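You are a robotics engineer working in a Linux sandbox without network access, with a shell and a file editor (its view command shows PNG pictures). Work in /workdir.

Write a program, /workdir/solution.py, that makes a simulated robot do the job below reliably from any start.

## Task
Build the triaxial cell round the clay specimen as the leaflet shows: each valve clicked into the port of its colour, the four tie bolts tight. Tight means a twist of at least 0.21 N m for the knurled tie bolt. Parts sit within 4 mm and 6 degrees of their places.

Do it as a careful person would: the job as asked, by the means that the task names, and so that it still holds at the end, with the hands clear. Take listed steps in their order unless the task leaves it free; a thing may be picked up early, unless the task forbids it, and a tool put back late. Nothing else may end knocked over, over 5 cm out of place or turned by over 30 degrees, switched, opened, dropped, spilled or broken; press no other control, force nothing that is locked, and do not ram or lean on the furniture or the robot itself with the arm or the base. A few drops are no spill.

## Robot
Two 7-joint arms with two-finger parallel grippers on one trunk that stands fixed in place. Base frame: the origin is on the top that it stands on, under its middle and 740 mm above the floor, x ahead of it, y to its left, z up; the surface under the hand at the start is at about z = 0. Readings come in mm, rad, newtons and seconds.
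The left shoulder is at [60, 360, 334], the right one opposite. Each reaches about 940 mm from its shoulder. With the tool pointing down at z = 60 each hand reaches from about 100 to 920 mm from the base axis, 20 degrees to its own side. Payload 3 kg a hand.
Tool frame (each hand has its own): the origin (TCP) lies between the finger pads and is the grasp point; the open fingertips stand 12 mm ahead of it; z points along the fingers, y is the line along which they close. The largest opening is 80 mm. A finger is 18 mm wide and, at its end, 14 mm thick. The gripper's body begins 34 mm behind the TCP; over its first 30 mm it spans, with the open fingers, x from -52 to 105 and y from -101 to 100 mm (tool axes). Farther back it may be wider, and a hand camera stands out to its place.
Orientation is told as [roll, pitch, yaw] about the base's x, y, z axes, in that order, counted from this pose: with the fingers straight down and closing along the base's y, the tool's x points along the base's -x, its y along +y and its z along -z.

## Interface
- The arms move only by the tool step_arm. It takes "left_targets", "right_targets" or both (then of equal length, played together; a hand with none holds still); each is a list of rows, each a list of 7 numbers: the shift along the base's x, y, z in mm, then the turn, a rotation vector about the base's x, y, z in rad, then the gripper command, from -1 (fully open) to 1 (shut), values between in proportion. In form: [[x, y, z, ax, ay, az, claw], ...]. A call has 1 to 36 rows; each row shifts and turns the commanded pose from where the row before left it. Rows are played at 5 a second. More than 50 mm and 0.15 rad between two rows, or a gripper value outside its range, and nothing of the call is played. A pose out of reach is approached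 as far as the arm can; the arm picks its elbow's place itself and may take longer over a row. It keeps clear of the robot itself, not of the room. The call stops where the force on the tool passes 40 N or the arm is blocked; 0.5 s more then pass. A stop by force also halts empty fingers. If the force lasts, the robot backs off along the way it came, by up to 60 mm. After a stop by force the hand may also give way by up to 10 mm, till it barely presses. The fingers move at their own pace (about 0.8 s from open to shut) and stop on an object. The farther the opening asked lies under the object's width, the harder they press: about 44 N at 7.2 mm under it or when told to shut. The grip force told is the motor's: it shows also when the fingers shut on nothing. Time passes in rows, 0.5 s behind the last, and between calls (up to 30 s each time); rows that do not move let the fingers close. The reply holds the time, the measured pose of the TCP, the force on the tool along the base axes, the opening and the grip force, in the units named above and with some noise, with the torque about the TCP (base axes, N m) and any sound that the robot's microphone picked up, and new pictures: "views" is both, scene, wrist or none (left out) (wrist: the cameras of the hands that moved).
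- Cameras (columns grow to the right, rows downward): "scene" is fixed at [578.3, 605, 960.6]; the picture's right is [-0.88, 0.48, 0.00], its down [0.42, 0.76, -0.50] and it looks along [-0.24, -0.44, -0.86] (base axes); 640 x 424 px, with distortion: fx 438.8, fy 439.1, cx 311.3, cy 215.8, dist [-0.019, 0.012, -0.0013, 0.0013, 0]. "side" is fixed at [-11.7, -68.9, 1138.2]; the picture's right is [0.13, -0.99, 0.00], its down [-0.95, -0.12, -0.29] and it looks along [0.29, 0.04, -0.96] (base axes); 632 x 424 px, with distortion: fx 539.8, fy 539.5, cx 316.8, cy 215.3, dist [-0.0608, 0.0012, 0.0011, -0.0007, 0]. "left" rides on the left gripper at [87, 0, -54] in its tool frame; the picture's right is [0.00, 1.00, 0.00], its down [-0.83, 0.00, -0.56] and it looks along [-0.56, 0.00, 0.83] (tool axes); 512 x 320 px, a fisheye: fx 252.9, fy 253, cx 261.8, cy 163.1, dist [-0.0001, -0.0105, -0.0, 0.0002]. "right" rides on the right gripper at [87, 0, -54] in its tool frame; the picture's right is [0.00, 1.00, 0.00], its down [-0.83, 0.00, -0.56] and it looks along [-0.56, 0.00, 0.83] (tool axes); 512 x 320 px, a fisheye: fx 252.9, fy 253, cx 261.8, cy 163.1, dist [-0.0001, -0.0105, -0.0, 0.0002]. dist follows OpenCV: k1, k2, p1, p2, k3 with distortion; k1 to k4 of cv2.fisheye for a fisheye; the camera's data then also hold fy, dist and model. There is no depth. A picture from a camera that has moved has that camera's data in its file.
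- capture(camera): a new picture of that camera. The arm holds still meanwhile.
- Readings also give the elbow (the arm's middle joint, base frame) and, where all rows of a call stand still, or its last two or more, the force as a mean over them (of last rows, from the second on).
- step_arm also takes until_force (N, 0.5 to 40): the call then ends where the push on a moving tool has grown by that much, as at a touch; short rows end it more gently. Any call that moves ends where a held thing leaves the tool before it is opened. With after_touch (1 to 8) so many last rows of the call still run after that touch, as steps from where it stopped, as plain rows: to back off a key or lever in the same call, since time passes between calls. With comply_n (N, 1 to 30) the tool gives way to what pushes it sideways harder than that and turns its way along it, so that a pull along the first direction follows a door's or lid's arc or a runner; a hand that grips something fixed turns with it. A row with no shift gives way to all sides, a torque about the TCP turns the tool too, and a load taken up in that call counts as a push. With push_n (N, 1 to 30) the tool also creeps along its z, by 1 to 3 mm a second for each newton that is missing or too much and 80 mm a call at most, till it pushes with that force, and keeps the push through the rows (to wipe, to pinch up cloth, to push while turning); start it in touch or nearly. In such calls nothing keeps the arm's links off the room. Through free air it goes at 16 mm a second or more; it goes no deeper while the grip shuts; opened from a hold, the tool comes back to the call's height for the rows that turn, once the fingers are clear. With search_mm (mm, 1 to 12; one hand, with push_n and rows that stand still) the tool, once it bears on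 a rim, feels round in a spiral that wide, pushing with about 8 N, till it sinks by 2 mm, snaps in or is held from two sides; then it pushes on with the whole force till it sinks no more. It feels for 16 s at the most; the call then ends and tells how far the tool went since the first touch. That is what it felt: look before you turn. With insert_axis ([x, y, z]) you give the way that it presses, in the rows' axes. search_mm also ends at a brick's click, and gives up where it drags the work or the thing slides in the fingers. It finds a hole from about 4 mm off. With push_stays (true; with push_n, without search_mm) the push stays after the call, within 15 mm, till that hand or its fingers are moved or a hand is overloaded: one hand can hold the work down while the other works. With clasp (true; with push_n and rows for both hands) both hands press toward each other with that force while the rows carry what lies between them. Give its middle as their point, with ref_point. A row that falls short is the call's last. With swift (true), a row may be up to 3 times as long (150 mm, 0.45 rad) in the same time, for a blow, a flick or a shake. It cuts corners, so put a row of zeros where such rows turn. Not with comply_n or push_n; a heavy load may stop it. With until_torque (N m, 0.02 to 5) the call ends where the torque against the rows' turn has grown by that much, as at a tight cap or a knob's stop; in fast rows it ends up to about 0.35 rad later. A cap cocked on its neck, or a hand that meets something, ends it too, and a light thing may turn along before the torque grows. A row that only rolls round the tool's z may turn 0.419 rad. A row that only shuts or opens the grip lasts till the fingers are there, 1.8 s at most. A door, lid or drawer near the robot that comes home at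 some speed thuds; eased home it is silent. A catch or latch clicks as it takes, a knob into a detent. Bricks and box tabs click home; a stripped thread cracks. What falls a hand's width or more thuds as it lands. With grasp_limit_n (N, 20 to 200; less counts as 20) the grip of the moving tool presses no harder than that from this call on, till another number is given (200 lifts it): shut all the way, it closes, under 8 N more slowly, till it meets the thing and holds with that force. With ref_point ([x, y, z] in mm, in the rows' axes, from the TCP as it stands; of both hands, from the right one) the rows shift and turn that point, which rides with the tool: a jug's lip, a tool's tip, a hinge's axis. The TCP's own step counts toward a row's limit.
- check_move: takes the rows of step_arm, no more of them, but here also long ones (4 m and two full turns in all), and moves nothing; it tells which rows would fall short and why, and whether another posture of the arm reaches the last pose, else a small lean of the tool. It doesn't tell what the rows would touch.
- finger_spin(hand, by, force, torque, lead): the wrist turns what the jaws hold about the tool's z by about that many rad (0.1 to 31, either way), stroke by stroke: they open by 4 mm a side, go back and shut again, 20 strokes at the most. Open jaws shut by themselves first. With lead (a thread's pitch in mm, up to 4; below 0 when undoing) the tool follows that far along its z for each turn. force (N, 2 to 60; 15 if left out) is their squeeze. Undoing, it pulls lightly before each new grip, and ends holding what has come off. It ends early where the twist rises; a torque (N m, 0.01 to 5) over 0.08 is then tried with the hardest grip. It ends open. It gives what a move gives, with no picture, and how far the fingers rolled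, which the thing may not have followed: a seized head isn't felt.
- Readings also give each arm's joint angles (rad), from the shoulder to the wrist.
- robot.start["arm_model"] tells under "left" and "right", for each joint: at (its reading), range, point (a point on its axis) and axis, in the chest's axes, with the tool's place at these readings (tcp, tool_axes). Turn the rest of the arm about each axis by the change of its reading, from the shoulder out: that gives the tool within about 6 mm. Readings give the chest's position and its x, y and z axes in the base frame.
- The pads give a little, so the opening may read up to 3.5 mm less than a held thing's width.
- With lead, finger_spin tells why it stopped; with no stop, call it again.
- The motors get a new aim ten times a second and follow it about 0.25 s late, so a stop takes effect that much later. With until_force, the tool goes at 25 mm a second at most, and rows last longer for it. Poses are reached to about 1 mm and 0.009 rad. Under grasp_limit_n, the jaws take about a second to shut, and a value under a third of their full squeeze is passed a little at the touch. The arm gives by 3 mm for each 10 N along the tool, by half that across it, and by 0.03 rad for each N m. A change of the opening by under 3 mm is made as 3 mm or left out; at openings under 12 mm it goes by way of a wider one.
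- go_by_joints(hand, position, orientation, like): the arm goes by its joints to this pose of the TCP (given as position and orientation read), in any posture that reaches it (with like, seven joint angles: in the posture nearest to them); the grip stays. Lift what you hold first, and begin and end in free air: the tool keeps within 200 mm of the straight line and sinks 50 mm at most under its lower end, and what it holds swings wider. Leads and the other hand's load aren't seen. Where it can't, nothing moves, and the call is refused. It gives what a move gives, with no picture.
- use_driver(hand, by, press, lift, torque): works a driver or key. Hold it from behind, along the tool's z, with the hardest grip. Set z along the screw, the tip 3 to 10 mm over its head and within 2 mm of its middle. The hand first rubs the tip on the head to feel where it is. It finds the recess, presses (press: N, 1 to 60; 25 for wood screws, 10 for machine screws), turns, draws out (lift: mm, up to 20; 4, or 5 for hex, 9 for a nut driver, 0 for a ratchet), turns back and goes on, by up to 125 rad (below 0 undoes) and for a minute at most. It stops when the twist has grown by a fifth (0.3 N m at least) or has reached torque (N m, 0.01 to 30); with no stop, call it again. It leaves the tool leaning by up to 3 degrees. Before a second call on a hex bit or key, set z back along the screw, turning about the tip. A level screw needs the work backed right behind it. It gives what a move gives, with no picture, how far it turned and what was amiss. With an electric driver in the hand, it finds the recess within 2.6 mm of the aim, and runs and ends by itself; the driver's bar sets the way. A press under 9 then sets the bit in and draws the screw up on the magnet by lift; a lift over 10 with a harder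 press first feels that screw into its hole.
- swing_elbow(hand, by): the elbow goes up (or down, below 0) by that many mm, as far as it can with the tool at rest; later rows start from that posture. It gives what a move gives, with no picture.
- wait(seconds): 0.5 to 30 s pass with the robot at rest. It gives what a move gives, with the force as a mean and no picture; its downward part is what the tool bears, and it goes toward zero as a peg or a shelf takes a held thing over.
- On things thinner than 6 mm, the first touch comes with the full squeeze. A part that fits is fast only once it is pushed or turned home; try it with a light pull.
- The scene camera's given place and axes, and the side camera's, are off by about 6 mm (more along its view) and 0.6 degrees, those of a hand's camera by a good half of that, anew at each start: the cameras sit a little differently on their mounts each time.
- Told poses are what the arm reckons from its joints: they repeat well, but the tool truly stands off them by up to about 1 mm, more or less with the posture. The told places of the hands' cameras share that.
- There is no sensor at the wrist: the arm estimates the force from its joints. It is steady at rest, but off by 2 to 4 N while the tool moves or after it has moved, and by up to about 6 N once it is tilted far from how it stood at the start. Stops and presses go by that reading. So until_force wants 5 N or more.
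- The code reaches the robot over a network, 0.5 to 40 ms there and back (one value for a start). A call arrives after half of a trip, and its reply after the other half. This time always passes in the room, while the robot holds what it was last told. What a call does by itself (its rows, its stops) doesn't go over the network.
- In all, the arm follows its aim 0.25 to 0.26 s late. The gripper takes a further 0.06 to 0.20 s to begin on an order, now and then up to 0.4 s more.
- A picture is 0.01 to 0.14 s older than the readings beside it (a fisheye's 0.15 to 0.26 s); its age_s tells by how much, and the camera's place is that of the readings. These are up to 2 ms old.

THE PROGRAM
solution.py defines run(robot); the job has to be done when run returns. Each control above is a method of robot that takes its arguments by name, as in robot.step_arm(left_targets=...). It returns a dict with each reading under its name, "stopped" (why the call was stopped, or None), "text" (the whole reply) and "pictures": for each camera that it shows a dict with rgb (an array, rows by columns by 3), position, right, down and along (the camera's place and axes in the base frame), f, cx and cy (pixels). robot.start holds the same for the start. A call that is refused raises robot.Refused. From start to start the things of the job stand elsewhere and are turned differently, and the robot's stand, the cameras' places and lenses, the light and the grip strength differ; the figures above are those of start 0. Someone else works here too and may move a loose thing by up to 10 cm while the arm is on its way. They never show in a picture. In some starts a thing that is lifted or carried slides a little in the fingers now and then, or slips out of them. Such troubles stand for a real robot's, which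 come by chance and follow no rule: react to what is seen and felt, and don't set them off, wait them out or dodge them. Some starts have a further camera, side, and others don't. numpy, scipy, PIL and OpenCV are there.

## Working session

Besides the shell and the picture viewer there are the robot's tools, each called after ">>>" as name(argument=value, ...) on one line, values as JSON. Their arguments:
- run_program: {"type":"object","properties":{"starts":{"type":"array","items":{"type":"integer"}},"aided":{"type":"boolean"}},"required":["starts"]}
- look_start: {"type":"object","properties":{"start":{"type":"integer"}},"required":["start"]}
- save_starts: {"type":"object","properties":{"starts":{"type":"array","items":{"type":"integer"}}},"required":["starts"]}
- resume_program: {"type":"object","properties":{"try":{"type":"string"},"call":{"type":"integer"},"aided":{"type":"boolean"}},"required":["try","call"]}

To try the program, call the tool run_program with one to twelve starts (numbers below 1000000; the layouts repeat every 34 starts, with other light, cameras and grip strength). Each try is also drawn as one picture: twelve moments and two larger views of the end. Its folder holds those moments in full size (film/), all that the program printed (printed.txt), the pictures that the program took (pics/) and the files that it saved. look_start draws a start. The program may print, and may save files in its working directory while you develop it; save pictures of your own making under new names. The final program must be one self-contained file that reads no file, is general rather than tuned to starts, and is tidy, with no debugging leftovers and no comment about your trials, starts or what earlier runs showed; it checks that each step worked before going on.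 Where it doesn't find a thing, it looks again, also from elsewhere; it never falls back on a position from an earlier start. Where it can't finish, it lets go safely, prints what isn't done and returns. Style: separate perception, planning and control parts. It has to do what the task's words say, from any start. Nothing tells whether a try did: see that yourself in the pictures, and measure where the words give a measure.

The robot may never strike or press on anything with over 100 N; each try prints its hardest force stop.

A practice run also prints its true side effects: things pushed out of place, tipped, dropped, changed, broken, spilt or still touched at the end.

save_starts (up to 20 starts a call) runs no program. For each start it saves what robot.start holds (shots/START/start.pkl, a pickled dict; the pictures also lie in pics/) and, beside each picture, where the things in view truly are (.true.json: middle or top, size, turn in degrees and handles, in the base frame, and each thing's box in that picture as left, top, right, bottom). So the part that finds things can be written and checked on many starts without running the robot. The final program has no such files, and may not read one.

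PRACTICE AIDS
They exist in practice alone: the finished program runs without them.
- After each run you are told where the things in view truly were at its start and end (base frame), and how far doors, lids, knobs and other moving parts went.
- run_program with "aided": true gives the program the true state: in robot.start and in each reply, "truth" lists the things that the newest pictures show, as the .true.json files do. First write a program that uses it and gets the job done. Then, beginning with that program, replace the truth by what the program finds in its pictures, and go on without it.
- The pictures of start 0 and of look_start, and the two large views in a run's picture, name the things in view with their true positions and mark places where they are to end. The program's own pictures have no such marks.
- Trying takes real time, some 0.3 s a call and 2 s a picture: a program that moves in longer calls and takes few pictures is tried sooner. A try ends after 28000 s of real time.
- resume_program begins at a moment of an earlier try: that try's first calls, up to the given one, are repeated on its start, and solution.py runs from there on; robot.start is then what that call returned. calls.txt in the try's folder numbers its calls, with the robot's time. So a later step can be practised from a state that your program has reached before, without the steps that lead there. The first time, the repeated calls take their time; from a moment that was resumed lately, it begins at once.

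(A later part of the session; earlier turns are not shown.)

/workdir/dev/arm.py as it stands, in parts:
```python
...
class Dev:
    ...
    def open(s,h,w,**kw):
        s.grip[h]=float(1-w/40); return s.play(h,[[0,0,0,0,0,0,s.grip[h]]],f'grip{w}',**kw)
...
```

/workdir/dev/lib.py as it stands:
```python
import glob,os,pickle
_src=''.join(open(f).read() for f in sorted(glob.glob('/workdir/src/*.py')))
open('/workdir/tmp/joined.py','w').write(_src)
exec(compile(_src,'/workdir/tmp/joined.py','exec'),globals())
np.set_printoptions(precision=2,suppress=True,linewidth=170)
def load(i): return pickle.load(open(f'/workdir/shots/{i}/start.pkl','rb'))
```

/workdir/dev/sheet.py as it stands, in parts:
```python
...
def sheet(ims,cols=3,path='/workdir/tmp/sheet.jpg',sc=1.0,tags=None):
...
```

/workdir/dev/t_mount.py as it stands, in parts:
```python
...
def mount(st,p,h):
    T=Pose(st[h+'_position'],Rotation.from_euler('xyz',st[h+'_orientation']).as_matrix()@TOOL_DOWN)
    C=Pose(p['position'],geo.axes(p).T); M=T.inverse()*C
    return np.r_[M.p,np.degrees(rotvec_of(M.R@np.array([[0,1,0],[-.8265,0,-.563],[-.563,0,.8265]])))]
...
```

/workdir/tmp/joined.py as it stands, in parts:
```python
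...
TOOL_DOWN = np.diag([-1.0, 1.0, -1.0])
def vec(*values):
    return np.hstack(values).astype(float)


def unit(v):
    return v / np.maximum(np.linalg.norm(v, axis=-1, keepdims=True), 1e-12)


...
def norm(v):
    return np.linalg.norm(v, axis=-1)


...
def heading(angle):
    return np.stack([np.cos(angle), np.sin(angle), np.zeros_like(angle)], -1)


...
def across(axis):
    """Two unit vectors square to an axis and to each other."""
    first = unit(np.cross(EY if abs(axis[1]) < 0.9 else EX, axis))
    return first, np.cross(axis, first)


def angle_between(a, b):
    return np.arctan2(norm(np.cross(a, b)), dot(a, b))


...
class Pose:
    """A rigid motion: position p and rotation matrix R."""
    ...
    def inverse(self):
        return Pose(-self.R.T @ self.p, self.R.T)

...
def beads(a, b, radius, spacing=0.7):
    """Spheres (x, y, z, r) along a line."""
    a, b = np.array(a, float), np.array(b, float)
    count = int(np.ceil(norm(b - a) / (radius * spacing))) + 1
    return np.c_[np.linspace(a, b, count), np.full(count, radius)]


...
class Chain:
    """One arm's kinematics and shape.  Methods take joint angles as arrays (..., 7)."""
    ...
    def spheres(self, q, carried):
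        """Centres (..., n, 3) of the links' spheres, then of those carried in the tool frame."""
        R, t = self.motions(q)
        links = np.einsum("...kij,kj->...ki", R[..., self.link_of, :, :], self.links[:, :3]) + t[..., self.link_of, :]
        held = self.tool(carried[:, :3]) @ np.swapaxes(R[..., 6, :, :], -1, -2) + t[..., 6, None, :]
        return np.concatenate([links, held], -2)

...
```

View /workdir/tmp/sheet.jpg

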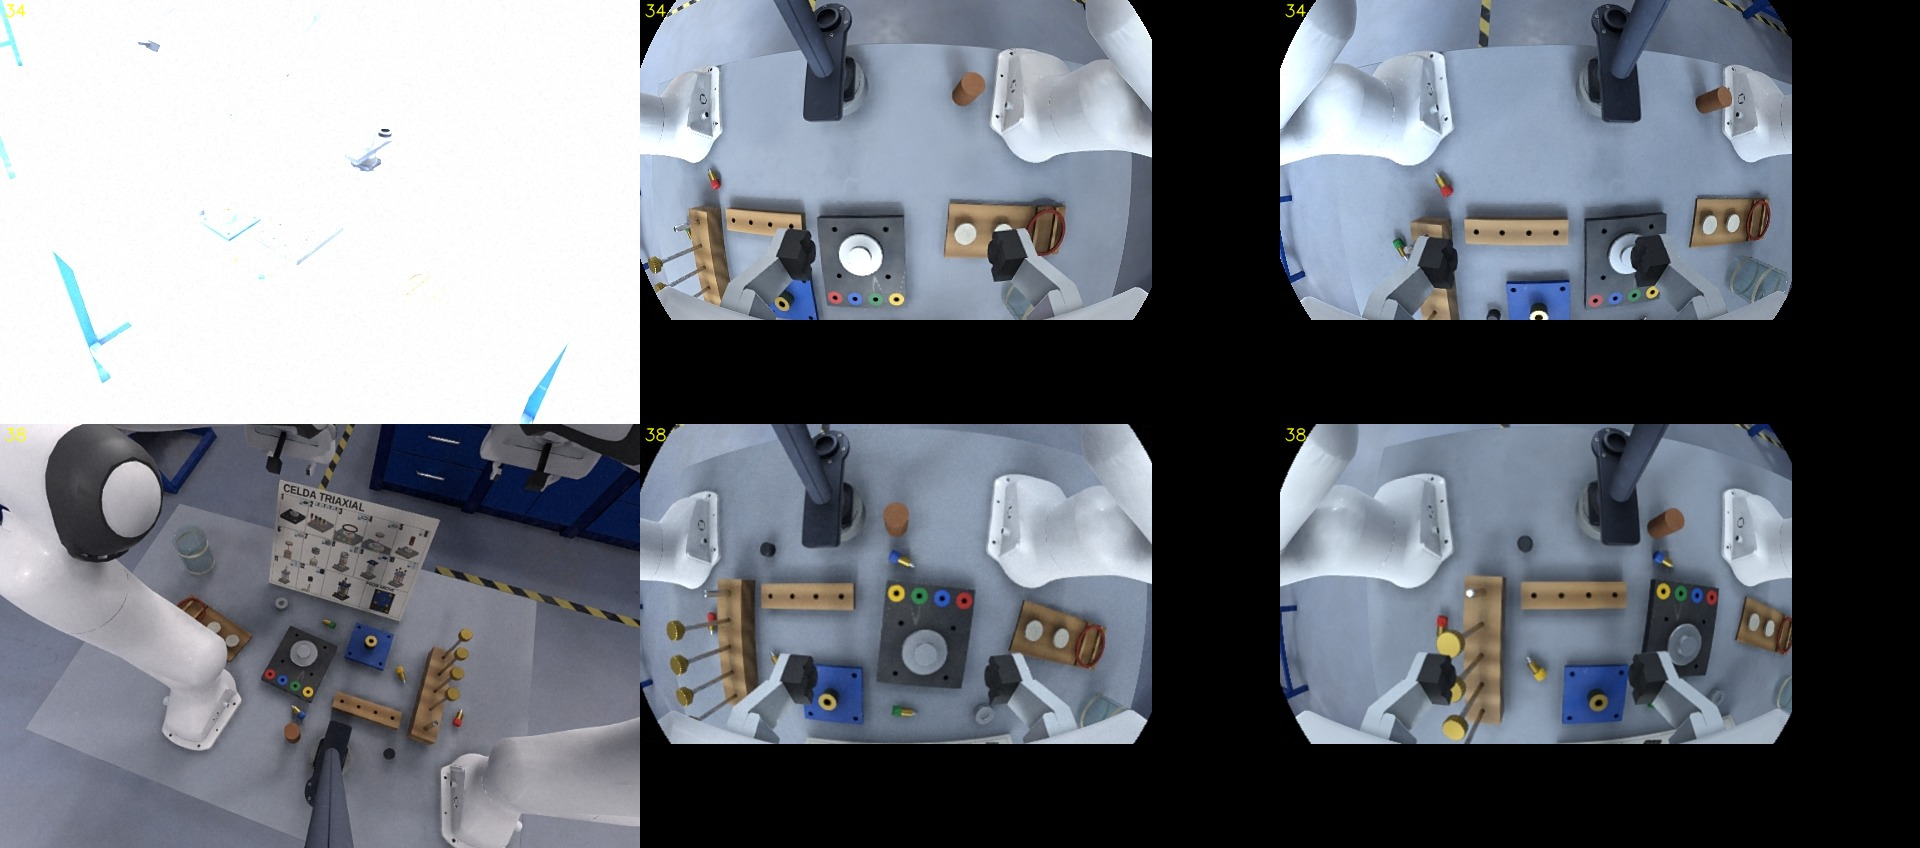

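```bash
cd /workdir && cat > src/d1_view.py <<'E'
# ============================================================================
# Perception: pictures
# ============================================================================

def told_camera(picture):
    axes = np.array([picture["right"], picture["down"], picture["along"]], float).T
    return Pose(picture["position"], Rotation.from_matrix(axes).as_matrix())


def gripper_blocks(opening):
    """The parts of a gripper that its own camera sees, as x, y, z ranges in the tool frame."""
    blocks = [((-54, 23), (-104, 104), (-60, -32))]
    for side in (1, -1):
        inner = opening / 2
        blocks.append(((-10, 10.5), side * vec(inner - 1.5, inner + 16), (-14, 13.5)))
        blocks.append(((-12, 12.5), side * vec(inner + 2, inner + 22), (-22, -4)))
        blocks.append(((-13, 13.5), side * vec(inner + 4, inner + 30), (-34, -14)))
    return blocks


class View:
    """A picture from a hand's fisheye camera, with the camera's place."""

    def __init__(self, picture, eye, opening, robot_spheres):
        self.eye, self.told = eye, told_camera(picture)
        self.focus, self.centre = vec(picture["f"], picture["fy"]), vec(picture["cx"], picture["cy"])
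        self.lens = vec(np.array(picture["dist"])[::-1], 1)
        self.rgb = picture["rgb"]
        self.size = np.array(self.rgb.shape[1::-1])
        self.clear = self._clear_part(opening, robot_spheres)

    @property
    def camera(self):
        return self.told * self.eye.correction

    @property
    def tool(self):
        return self.told * self.eye.mount.inverse()

    def pixels(self, points, camera=None):
        camera = camera or self.camera
        local = (points - camera.p) @ camera.R
        radius = np.hypot(local[..., 0], local[..., 1]) + 1e-9
        angle = np.arctan2(radius, local[..., 2])
        bent = angle * np.polyval(self.lens, np.minimum(angle, 1.4) ** 2)
        return self.centre + self.focus * local[..., :2] * (bent / radius)[..., None]

    def _clear_part(self, opening, robot_spheres):
        """Where the picture shows neither the robot nor the lens's black corners."""
        rows, columns = np.indices(self.rgb.shape[:2])
        clear = (np.hypot(columns - self.centre[0], rows - self.centre[1]) < 1.03 * self.focus[0]).astype(np.uint8)
        clear[[0, 1, -2, -1]] = clear[:, [0, 1, -2, -1]] = 0
        outlines = [self.tool(np.array(list(itertools.product(x, np.linspace(*y, 2), z))))
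                    for x, y, z in gripper_blocks(opening)[1:]]
        x, y, z = gripper_blocks(opening)[0]
        cuts = np.linspace(*y, 9)
        outlines += [self.tool(np.array(list(itertools.product(x, pair, z)))) for pair in zip(cuts, cuts[1:])]
        circle = heading(np.linspace(0, 2 * np.pi, 12, endpoint=False))
        camera = self.camera
        for *centre, radius in robot_spheres:
            towards = centre - camera.p
            if angle_between(towards, camera.axis) < 1.5:
                outlines.append(centre + 1.1 * radius * circle[:, :2] @ np.array(across(unit(towards))))
        for outline in outlines:
            cv2.fillConvexPoly(clear, cv2.convexHull(self.pixels(outline).round().astype(np.int32)), 0)
        return clear

    def sample(self, image, pixels, how=cv2.INTER_LINEAR):
        """The image's values at an array (..., 2) of pixels."""
        flat = pixels.reshape(-1, 2).astype(np.float32)
        width = 1024
        padded = np.zeros((-(-len(flat) // width) * width or width, 2), np.float32)
        padded[:len(flat)] = flat
        values = cv2.remap(image, padded.reshape(-1, width, 2), None, how)
        return values.reshape(len(padded), -1)[:len(flat)].reshape(pixels.shape[:-1] + image.shape[2:])

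    def sees(self, pixels):
        return self.sample(self.clear, pixels, cv2.INTER_NEAREST) > 0


class Eye:
    """A hand's camera: where it is said to sit on the tool, and how far off that is."""

    def __init__(self):
        self.mounts = []
        self.correction = Pose()

    def note(self, tool, picture):
        self.mounts.append(tool.inverse() * told_camera(picture))
        turns = Rotation.from_matrix([m.R for m in self.mounts])
        self.mount = Pose(np.mean([m.p for m in self.mounts], 0), turns.mean().as_matrix())


E
cat > dev/off.py <<'E'
from lib import *
import glob
from sheet import sheet
def arm_spheres(chains,state,own):
    out=[]
    for h,c in chains.items():
        q=np.array(state[h+'_joint angles']); car=c.hand if h!=own else np.zeros((0,4))
        s=np.c_[c.spheres(q,car),vec(c.links[:,3],car[:,3])]
        if h==own: s=s[c.link_of<4]
        out.append(s); x,y=c.shoulder[:2]
        out+=[beads([x,y,30],[x,y,300],66),beads([x-100,y,40],[x-30,y,40],70)]
    out+=[beads([0,0,30],[0,0,60],48),beads([-90,0,95],[50,0,95],32),beads([-4,0,100],[-150,0,780],24,1.5)]
    return np.vstack(out)
def views_of(d,start=None,sel=None):
    S=pickle.load(open(d+'/shots.pkl','rb')); st=pickle.load(open(d+'/start.pkl','rb')) if start is None else load(start)
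    chains={h:Chain(st,h) for h in('left','right')}; eyes={h:Eye() for h in chains}; V=[]; T={}
    S=[s for s in S if s['cam'] in chains]
    for s in S:
        h=s['cam']; z=s['state']; eyes[h].note(Pose(z[h+'_position'],Rotation.from_euler('xyz',z[h+'_orientation']).as_matrix()@TOOL_DOWN),s['pic'])
    for s in S:
        h=s['cam']; z=s['state']; v=View(s['pic'],eyes[h],z[h+'_width'],arm_spheres(chains,z,h)); v.tag=s['tag']; v.truth=s.get('truth'); v.hand=h; V.append(v)
        for t in s.get('truth') or []: T[(t['name'],tuple(t['centre']))]=t
    return V,list(T.values())
SURV=sorted(glob.glob('/workdir/runs/016*'))
def ortho(V,z,step=2,f=lambda v:v.rgb.astype(np.float32)):
    X,Y=np.meshgrid(np.arange(760,-80,-step),np.arange(740,-740,-step),indexing='ij'); P=np.stack([X,Y,np.full(X.shape,z)],-1).astype(float)
    acc=0;W=0
    for v in V:
        px=v.pixels(P); d=P-v.camera.p; w=v.sees(px)*(-d[...,2]/norm(d))**8
        acc=acc+v.sample(f(v),px)*w[...,None]; W=W+w
    return acc/(W[...,None]+1e-9)
E
cd dev && python3 - <<'E'
from off import *
ims=[]
for d in SURV[:6]:
    V,T=views_of(d); ims.append(ortho(V,18)[...,::-1].astype(np.uint8))
    print(d[-2:],[np.median(v.rgb[v.clear>0],0).astype(int).tolist() for v in V[::2]],V[0].eye.mount.p,V[-1].eye.mount.p)
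    if d==SURV[0]: m=[(v.rgb[...,::-1]*(0.5+0.5*v.clear[...,None])).astype(np.uint8) for v in (V[1],V[10])]
sheet(ims+m,2,tags=[d[-2:] for d in SURV[:6]]+['','']) 
print([np.median(load(i)['pictures'][h]['rgb'][20:200,100:400]).astype(int).item() for i in range(34) for h in('left','right')])
E
```

```text
34 [[126, 135, 148], [127, 138, 155], [119, 128, 142], [142, 159, 185], [147, 159, 184], [133, 150, 174]] [ 87.27  -0.18 -53.69] [ 86.25   0.2  -52.73]
38 [[123, 131, 145], [98, 106, 120], [107, 117, 137], [121, 134, 155], [122, 135, 153], [120, 130, 145]] [ 87.16  -0.23 -53.71] [ 86.18   0.16 -52.82]
39 [[123, 134, 154], [129, 140, 163], [124, 138, 163], [154, 169, 190], [142, 155, 174], [154, 168, 188]] [ 86.6    0.23 -54.07] [ 86.23  -0.07 -53.02]
40 [[107, 122, 142], [102, 117, 138], [107, 124, 148], [143, 161, 188], [138, 152, 174], [118, 132, 154]] [ 87.13  -0.15 -53.71] [ 86.38   0.07 -53.01]
44 [[114, 124, 140], [111, 121, 137], [119, 132, 151], [120, 131, 149], [121, 130, 147], [118, 128, 147]] [ 87.18   0.42 -53.74] [ 86.08   0.15 -52.77]
45 [[138, 142, 155], [148, 156, 173], [136, 142, 161], [133, 138, 152], [143, 148, 160], [145, 150, 162]] [ 86.57   0.06 -54.13] [ 86.14  -0.28 -52.87]
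[164, 137, 125, 189, 148, 196, 151, 141, 129, 132, 165, 170, 157, 143, 101, 144, 144, 172, 117, 143, 175, 210, 124, 150, 174, 160, 162, 176, 120, 161, 140, 165, 163, 164, 154, 193, 132, 144, 129, 140, 159, 147, 137, 159, 146, 161, 137, 152, 154, 154, 160, 161, 152, 152, 149, 149, 162, 170, 127, 133, 174, 167, 139, 169, 139, 144, 166, 183]
```

View /workdir/tmp/sheet.jpg

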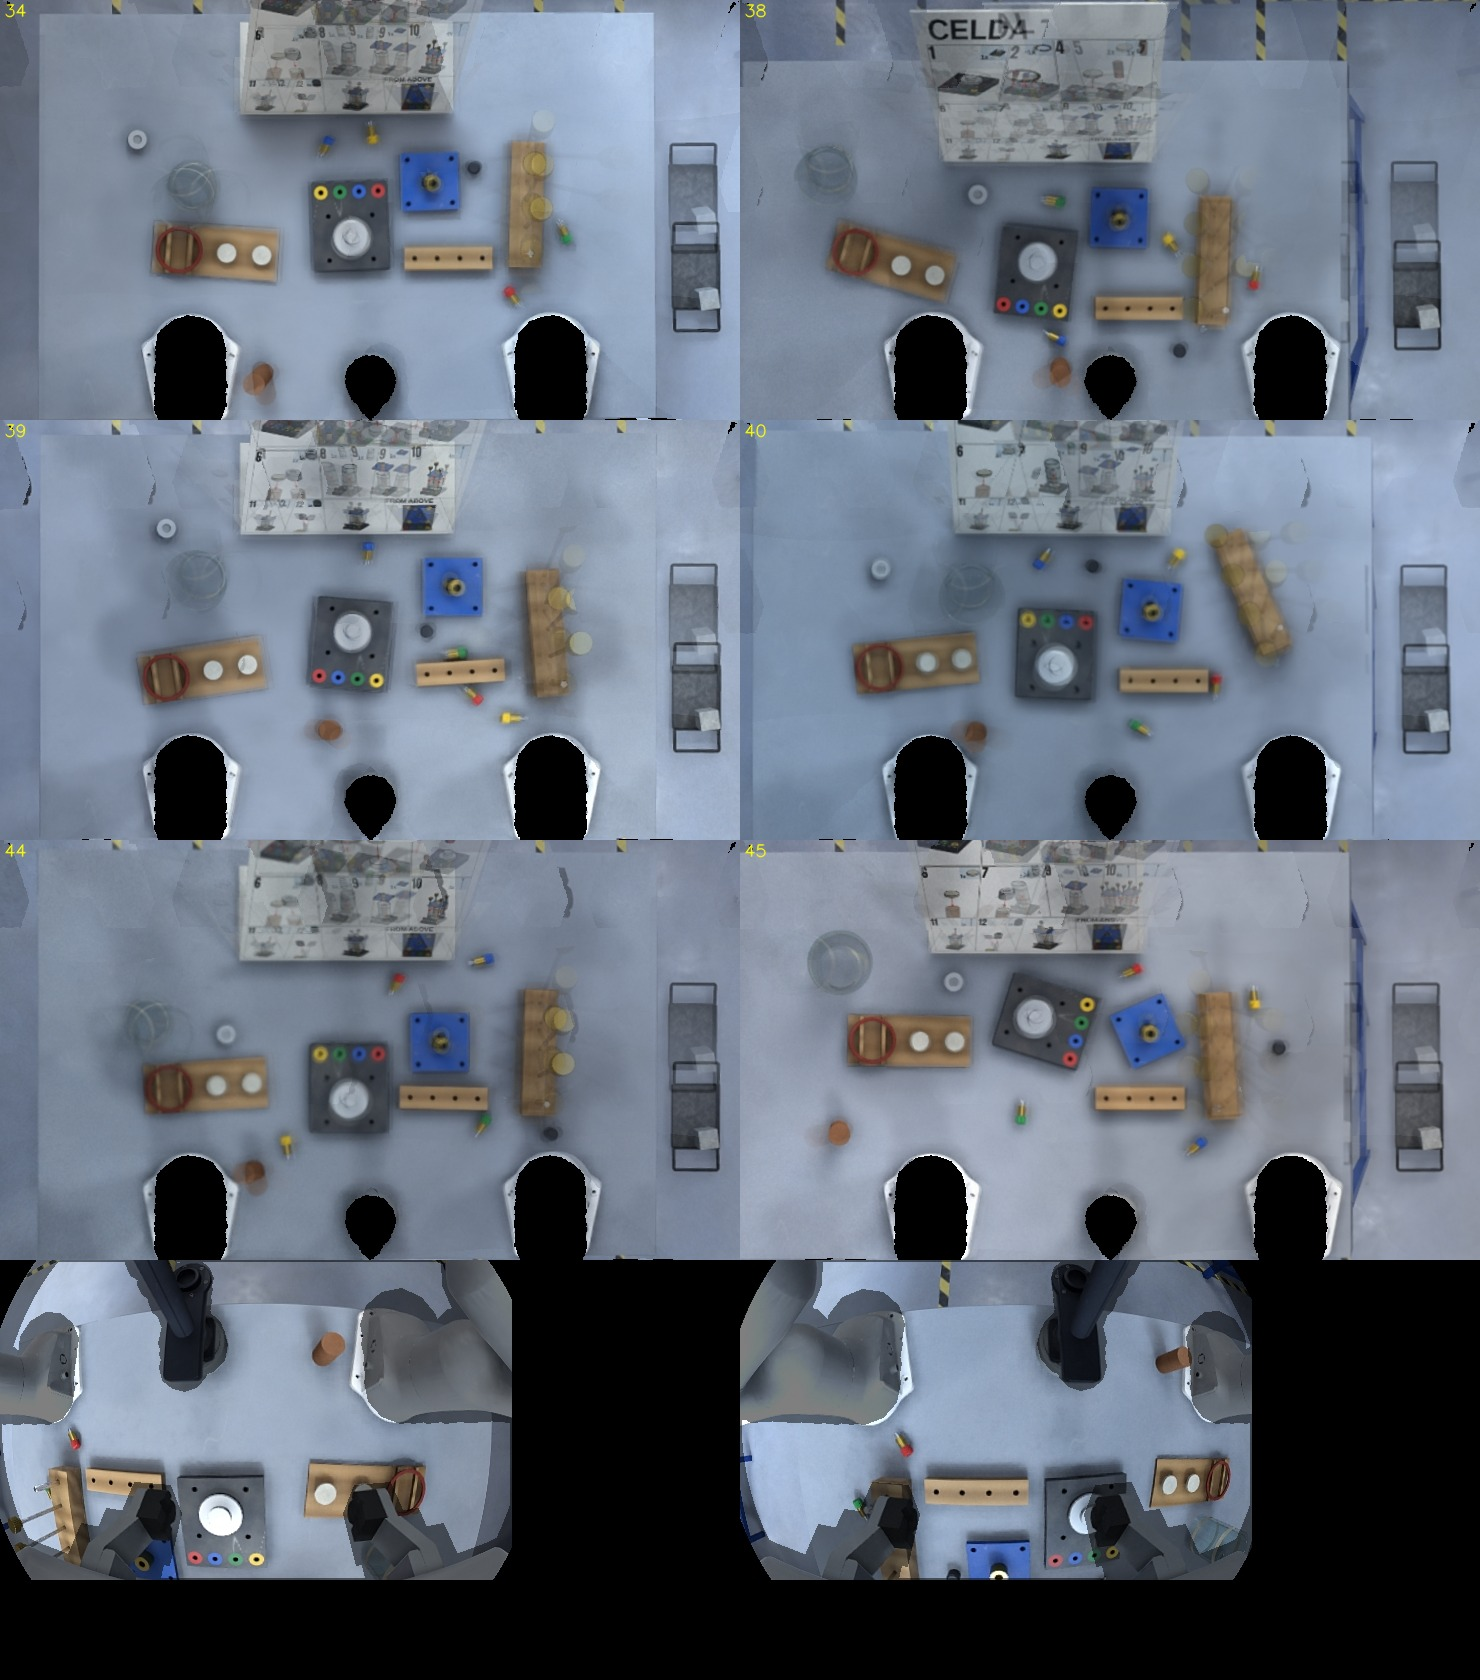

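```bash
cd /workdir/dev && cat > t_col.py <<'E'
from off import *
from collections import defaultdict
D=defaultdict(list)
sets=[views_of(d) for d in SURV]
for V,T in sets:
    for v in V:
        g=np.stack(np.meshgrid(np.arange(150,600,15),np.arange(-500,500,15),[0]),-1).reshape(-1,3).astype(float); px=v.pixels(g); ok=v.sees(px)
        white=np.median(v.sample(v.rgb,px[ok]),0); im=v.rgb/white.astype(np.float32)
        def add(n,P):
            P=np.atleast_2d(P).astype(float); d=P-v.camera.p; px=v.pixels(P); ok=v.sees(px)&(-d[:,2]/norm(d)>0.85)
            D[n].extend(v.sample(im.astype(np.float32),px)[ok])
        c8=heading(np.arange(8)*np.pi/4)
        add('table',g[::50])
        for t in T:
            c=vec(t['centre'][:2],0); n=t['name']; F=Pose.flat(c,np.radians(t['yaw']))
            if n=='cell base':
                B=F*Pose([0,25,0])
                for k in range(4): add('port '+COLOURS[k],B(PORTS[k]+10*c8))
                add('deck',B(vec(0,0,22)+60*c8[::2]))
            elif n=='seal ring': add(n,c+43*c8+22*EZ)
            elif n=='porous stone': add(n,c+8*c8+23*EZ); add('tray',c+33*c8+8*EZ)
            elif n=='clay specimen': add(n,c+8*c8+76*EZ); add('spec side',c+20*EZ+0*c8)
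            elif n=='specimen top cap': add(n,c+13*c8+21*EZ); add('recess',c+18*EZ)
            elif n=='top plate': add(n,F(38*c8+18*EZ)); add('bush',c+12*c8+46*EZ)
            elif n=='piston anvil': add(n,c+5*c8+22*EZ)
            elif n=='knurled tie bolt': add(n,c+6*c8+197*EZ); add('rack',F([[18,25,50],[-18,25,50]]))
            elif n=='clear chamber': add(n,c+15*c8+20*EZ); add('band',c+46*c8+113*EZ)
            elif 'valve' in n and 'stand' not in n and 'yellow' not in n:
                P=c+15*heading(np.arange(24)*np.pi/12)+12*EZ; col=v.sample(im.astype(np.float32),v.pixels(P)); k={'r':0,'g':1,'b':2}[n[0]]
                j=np.argmax(col[:,k]/(col.sum(1)+.1)-(col[:,1]/(col.sum(1)+.1) if k==0 else 0)); add(n,P[j]); add('brass body',c+12*EZ)
for n,c in D.items():
    c=np.array(c,np.float32); h=cv2.cvtColor(c[None],cv2.COLOR_RGB2HSV)[0]; H=h[:,0]; m=np.degrees(np.angle(np.exp(1j*np.radians(H)).mean())); H=(H-m+180)%360-180+m
    print(f'{n:18s} {len(c):4d} H',np.percentile(H,[3,15,50,85,97]).round(),'S',np.percentile(h[:,1],[3,15,50,85,97]),'V',np.percentile(h[:,2],[3,15,50,85,97]))
E
python3 t_col.py
```

```text
table              1064 H [ 31.  52. 186. 207. 220.] S [0.01 0.03 0.06 0.33 0.61] V [0.47 0.79 1.07 1.22 1.35]
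port red            213 H [-5.  1.  3.  4.  6.] S [0.1  0.42 0.59 0.68 0.73] V [0.47 0.72 1.24 1.4  1.46]
port blue           222 H [-143. -141. -140. -138. -136.] S [0.15 0.42 0.56 0.66 0.73] V [0.4  0.72 1.12 1.3  1.37]
port green          247 H [111. 127. 131. 134. 139.] S [0.08 0.28 0.44 0.53 0.61] V [0.4  0.64 0.89 1.02 1.09]
port yellow         261 H [41. 44. 46. 47. 49.] S [0.22 0.53 0.66 0.75 0.8 ] V [0.43 1.04 1.58 1.73 1.79]
deck                118 H [ 18.  50. 131. 204. 219.] S [0.01 0.02 0.04 0.06 0.11] V [0.35 0.42 0.54 0.68 0.77]
porous stone        349 H [42. 45. 49. 55. 61.] S [0.1  0.12 0.15 0.17 0.18] V [1.2  1.28 1.45 1.54 1.63]
tray                400 H [31. 31. 33. 34. 45.] S [0.06 0.42 0.46 0.51 0.54] V [0.74 0.84 1.01 1.19 1.29]
clay specimen       126 H [23. 24. 25. 26. 26.] S [0.48 0.52 0.54 0.56 0.57] V [0.93 0.98 1.02 1.06 1.18]
spec side           152 H [21. 23. 24. 25. 26.] S [0.51 0.53 0.56 0.59 0.6 ] V [0.52 0.59 0.83 1.02 1.18]
specimen top cap    178 H [ 31.  59.  93. 164. 197.] S [0.02 0.03 0.04 0.05 0.1 ] V [0.78 0.97 1.21 1.4  1.64]
recess               24 H [ 42.  57.  89. 152. 185.] S [0.02 0.03 0.04 0.06 0.07] V [0.6  0.72 1.01 1.16 1.39]
seal ring           178 H [ 6.  8.  9. 16. 22.] S [0.43 0.57 0.62 0.66 0.69] V [0.58 0.69 0.81 0.93 1.01]
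clear chamber       174 H [ 60. 144. 182. 199. 209.] S [0.02 0.04 0.08 0.11 0.15] V [0.69 0.74 0.8  0.9  1.06]
band                115 H [ 46.  68. 149. 177. 187.] S [0.03 0.05 0.07 0.1  0.16] V [0.7  0.75 0.83 1.02 1.21]
top plate           239 H [-142. -142. -141. -139. -138.] S [0.52 0.57 0.64 0.69 0.73] V [0.82 0.96 1.1  1.18 1.23]
bush                207 H [ 40.  43.  45.  49. 221.] S [0.08 0.32 0.54 0.59 0.67] V [0.59 0.78 1.16 1.51 1.81]
piston anvil        191 H [-175. -160. -152. -144. -131.] S [0.04 0.07 0.12 0.15 0.18] V [0.32 0.39 0.46 0.56 0.65]
red valve            22 H [1. 2. 3. 3. 7.] S [0.66 0.71 0.74 0.77 0.79] V [1.07 1.15 1.29 1.4  1.49]
brass body           67 H [39. 42. 44. 46. 72.] S [0.28 0.5  0.61 0.67 0.7 ] V [0.64 0.72 1.02 1.54 1.68]
blue valve           20 H [-141. -141. -139. -139. -138.] S [0.56 0.67 0.72 0.74 0.77] V [0.82 0.97 1.07 1.15 1.22]
green valve          26 H [119. 129. 132. 136. 138.] S [0.47 0.55 0.62 0.67 0.69] V [0.68 0.75 0.87 0.98 1.04]
knurled tie bolt    145 H [43. 44. 45. 47. 54.] S [0.39 0.57 0.62 0.64 0.66] V [0.82 0.98 1.45 1.92 2.29]
rack                 80 H [31. 33. 34. 37. 45.] S [0.31 0.39 0.46 0.53 0.63] V [0.84 0.92 1.22 1.42 1.55]
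```

```bash
cd /workdir/dev && cat > t_close.py <<'E'
from off import *
from sheet import circles
S=pickle.load(open('../tmp/S13.pkl','rb')); print([(i,s['tag']) for i,s in enumerate(S)])
S=pickle.load(open('../runs/015_start28/shots.pkl','rb')); print([(i,s['tag']) for i,s in enumerate(S)])
S=pickle.load(open('../runs/014_start28/shots.pkl','rb')); print([(i,s['tag']) for i,s in enumerate(S)])
S=pickle.load(open('../runs/007_start28/shots.pkl','rb')); print([(i,s['tag']) for i,s in enumerate(S)], S[0].keys())
E
python3 t_close.py; python3 sheet.py 015 "range(4,12)" 4 1
```

```text
[(0, 'base_top'), (1, 'ports_top'), (2, 'base_34'), (3, 'base_60'), (4, 'valve'), (5, 'ring_top'), (6, 'ring_34'), (7, 'stones'), (8, 'cap'), (9, 'chamber'), (10, 'chamber_top'), (11, 'spec'), (12, 'plate_top'), (13, 'plate_55'), (14, 'yvalve'), (15, 'anvil'), (16, 'bolts'), (17, 'piston')]
[(0, 'spun'), (1, 'spun'), (2, 'spun'), (3, 'spun'), (4, 'piston pre'), (5, 'piston lifted'), (6, 'piston over'), (7, 'piston after'), (8, 'anvil pre'), (9, 'anvil lifted'), (10, 'anvil over'), (11, 'anvil after')]
[(0, 'bolt 0 pre'), (1, 'bolt 0 lifted'), (2, 'bolt 0 over'), (3, 'near base'), (4, 'on base'), (5, 'after'), (6, 'bolt 1 pre'), (7, 'bolt 1 lifted'), (8, 'bolt 1 over'), (9, 'near base'), (10, 'on base'), (11, 'after'), (12, 'bolt 2 pre'), (13, 'bolt 2 lifted'), (14, 'bolt 2 over'), (15, 'near base'), (16, 'on base'), (17, 'after'), (18, 'bolt 3 pre'), (19, 'bolt 3 lifted'), (20, 'bolt 3 over'), (21, 'near base'), (22, 'on base'), (23, 'after'), (24, 'spun'), (25, 'spun'), (26, 'spun'), (27, 'spun')]
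[(0, 'truth'), (1, 'ring pre'), (2, 'ring held'), (3, 'ring over'), (4, 'ring down'), (5, 'ring after'), (6, 'truth'), (7, 'truth'), (8, 'porous stone over'), (9, 'truth'), (10, 'truth'), (11, 'clay specimen over'), (12, 'truth'), (13, 'truth'), (14, 'porous stone over'), (15, 'truth'), (16, 'truth'), (17, 'specimen top cap over'), (18, 'truth'), (19, 'truth'), (20, 'chamber held'), (21, 'chamber over'), (22, 'chamber after'), (23, 'truth')] dict_keys(['cam', 'tag', 'pic', 'truth', 'state'])
```

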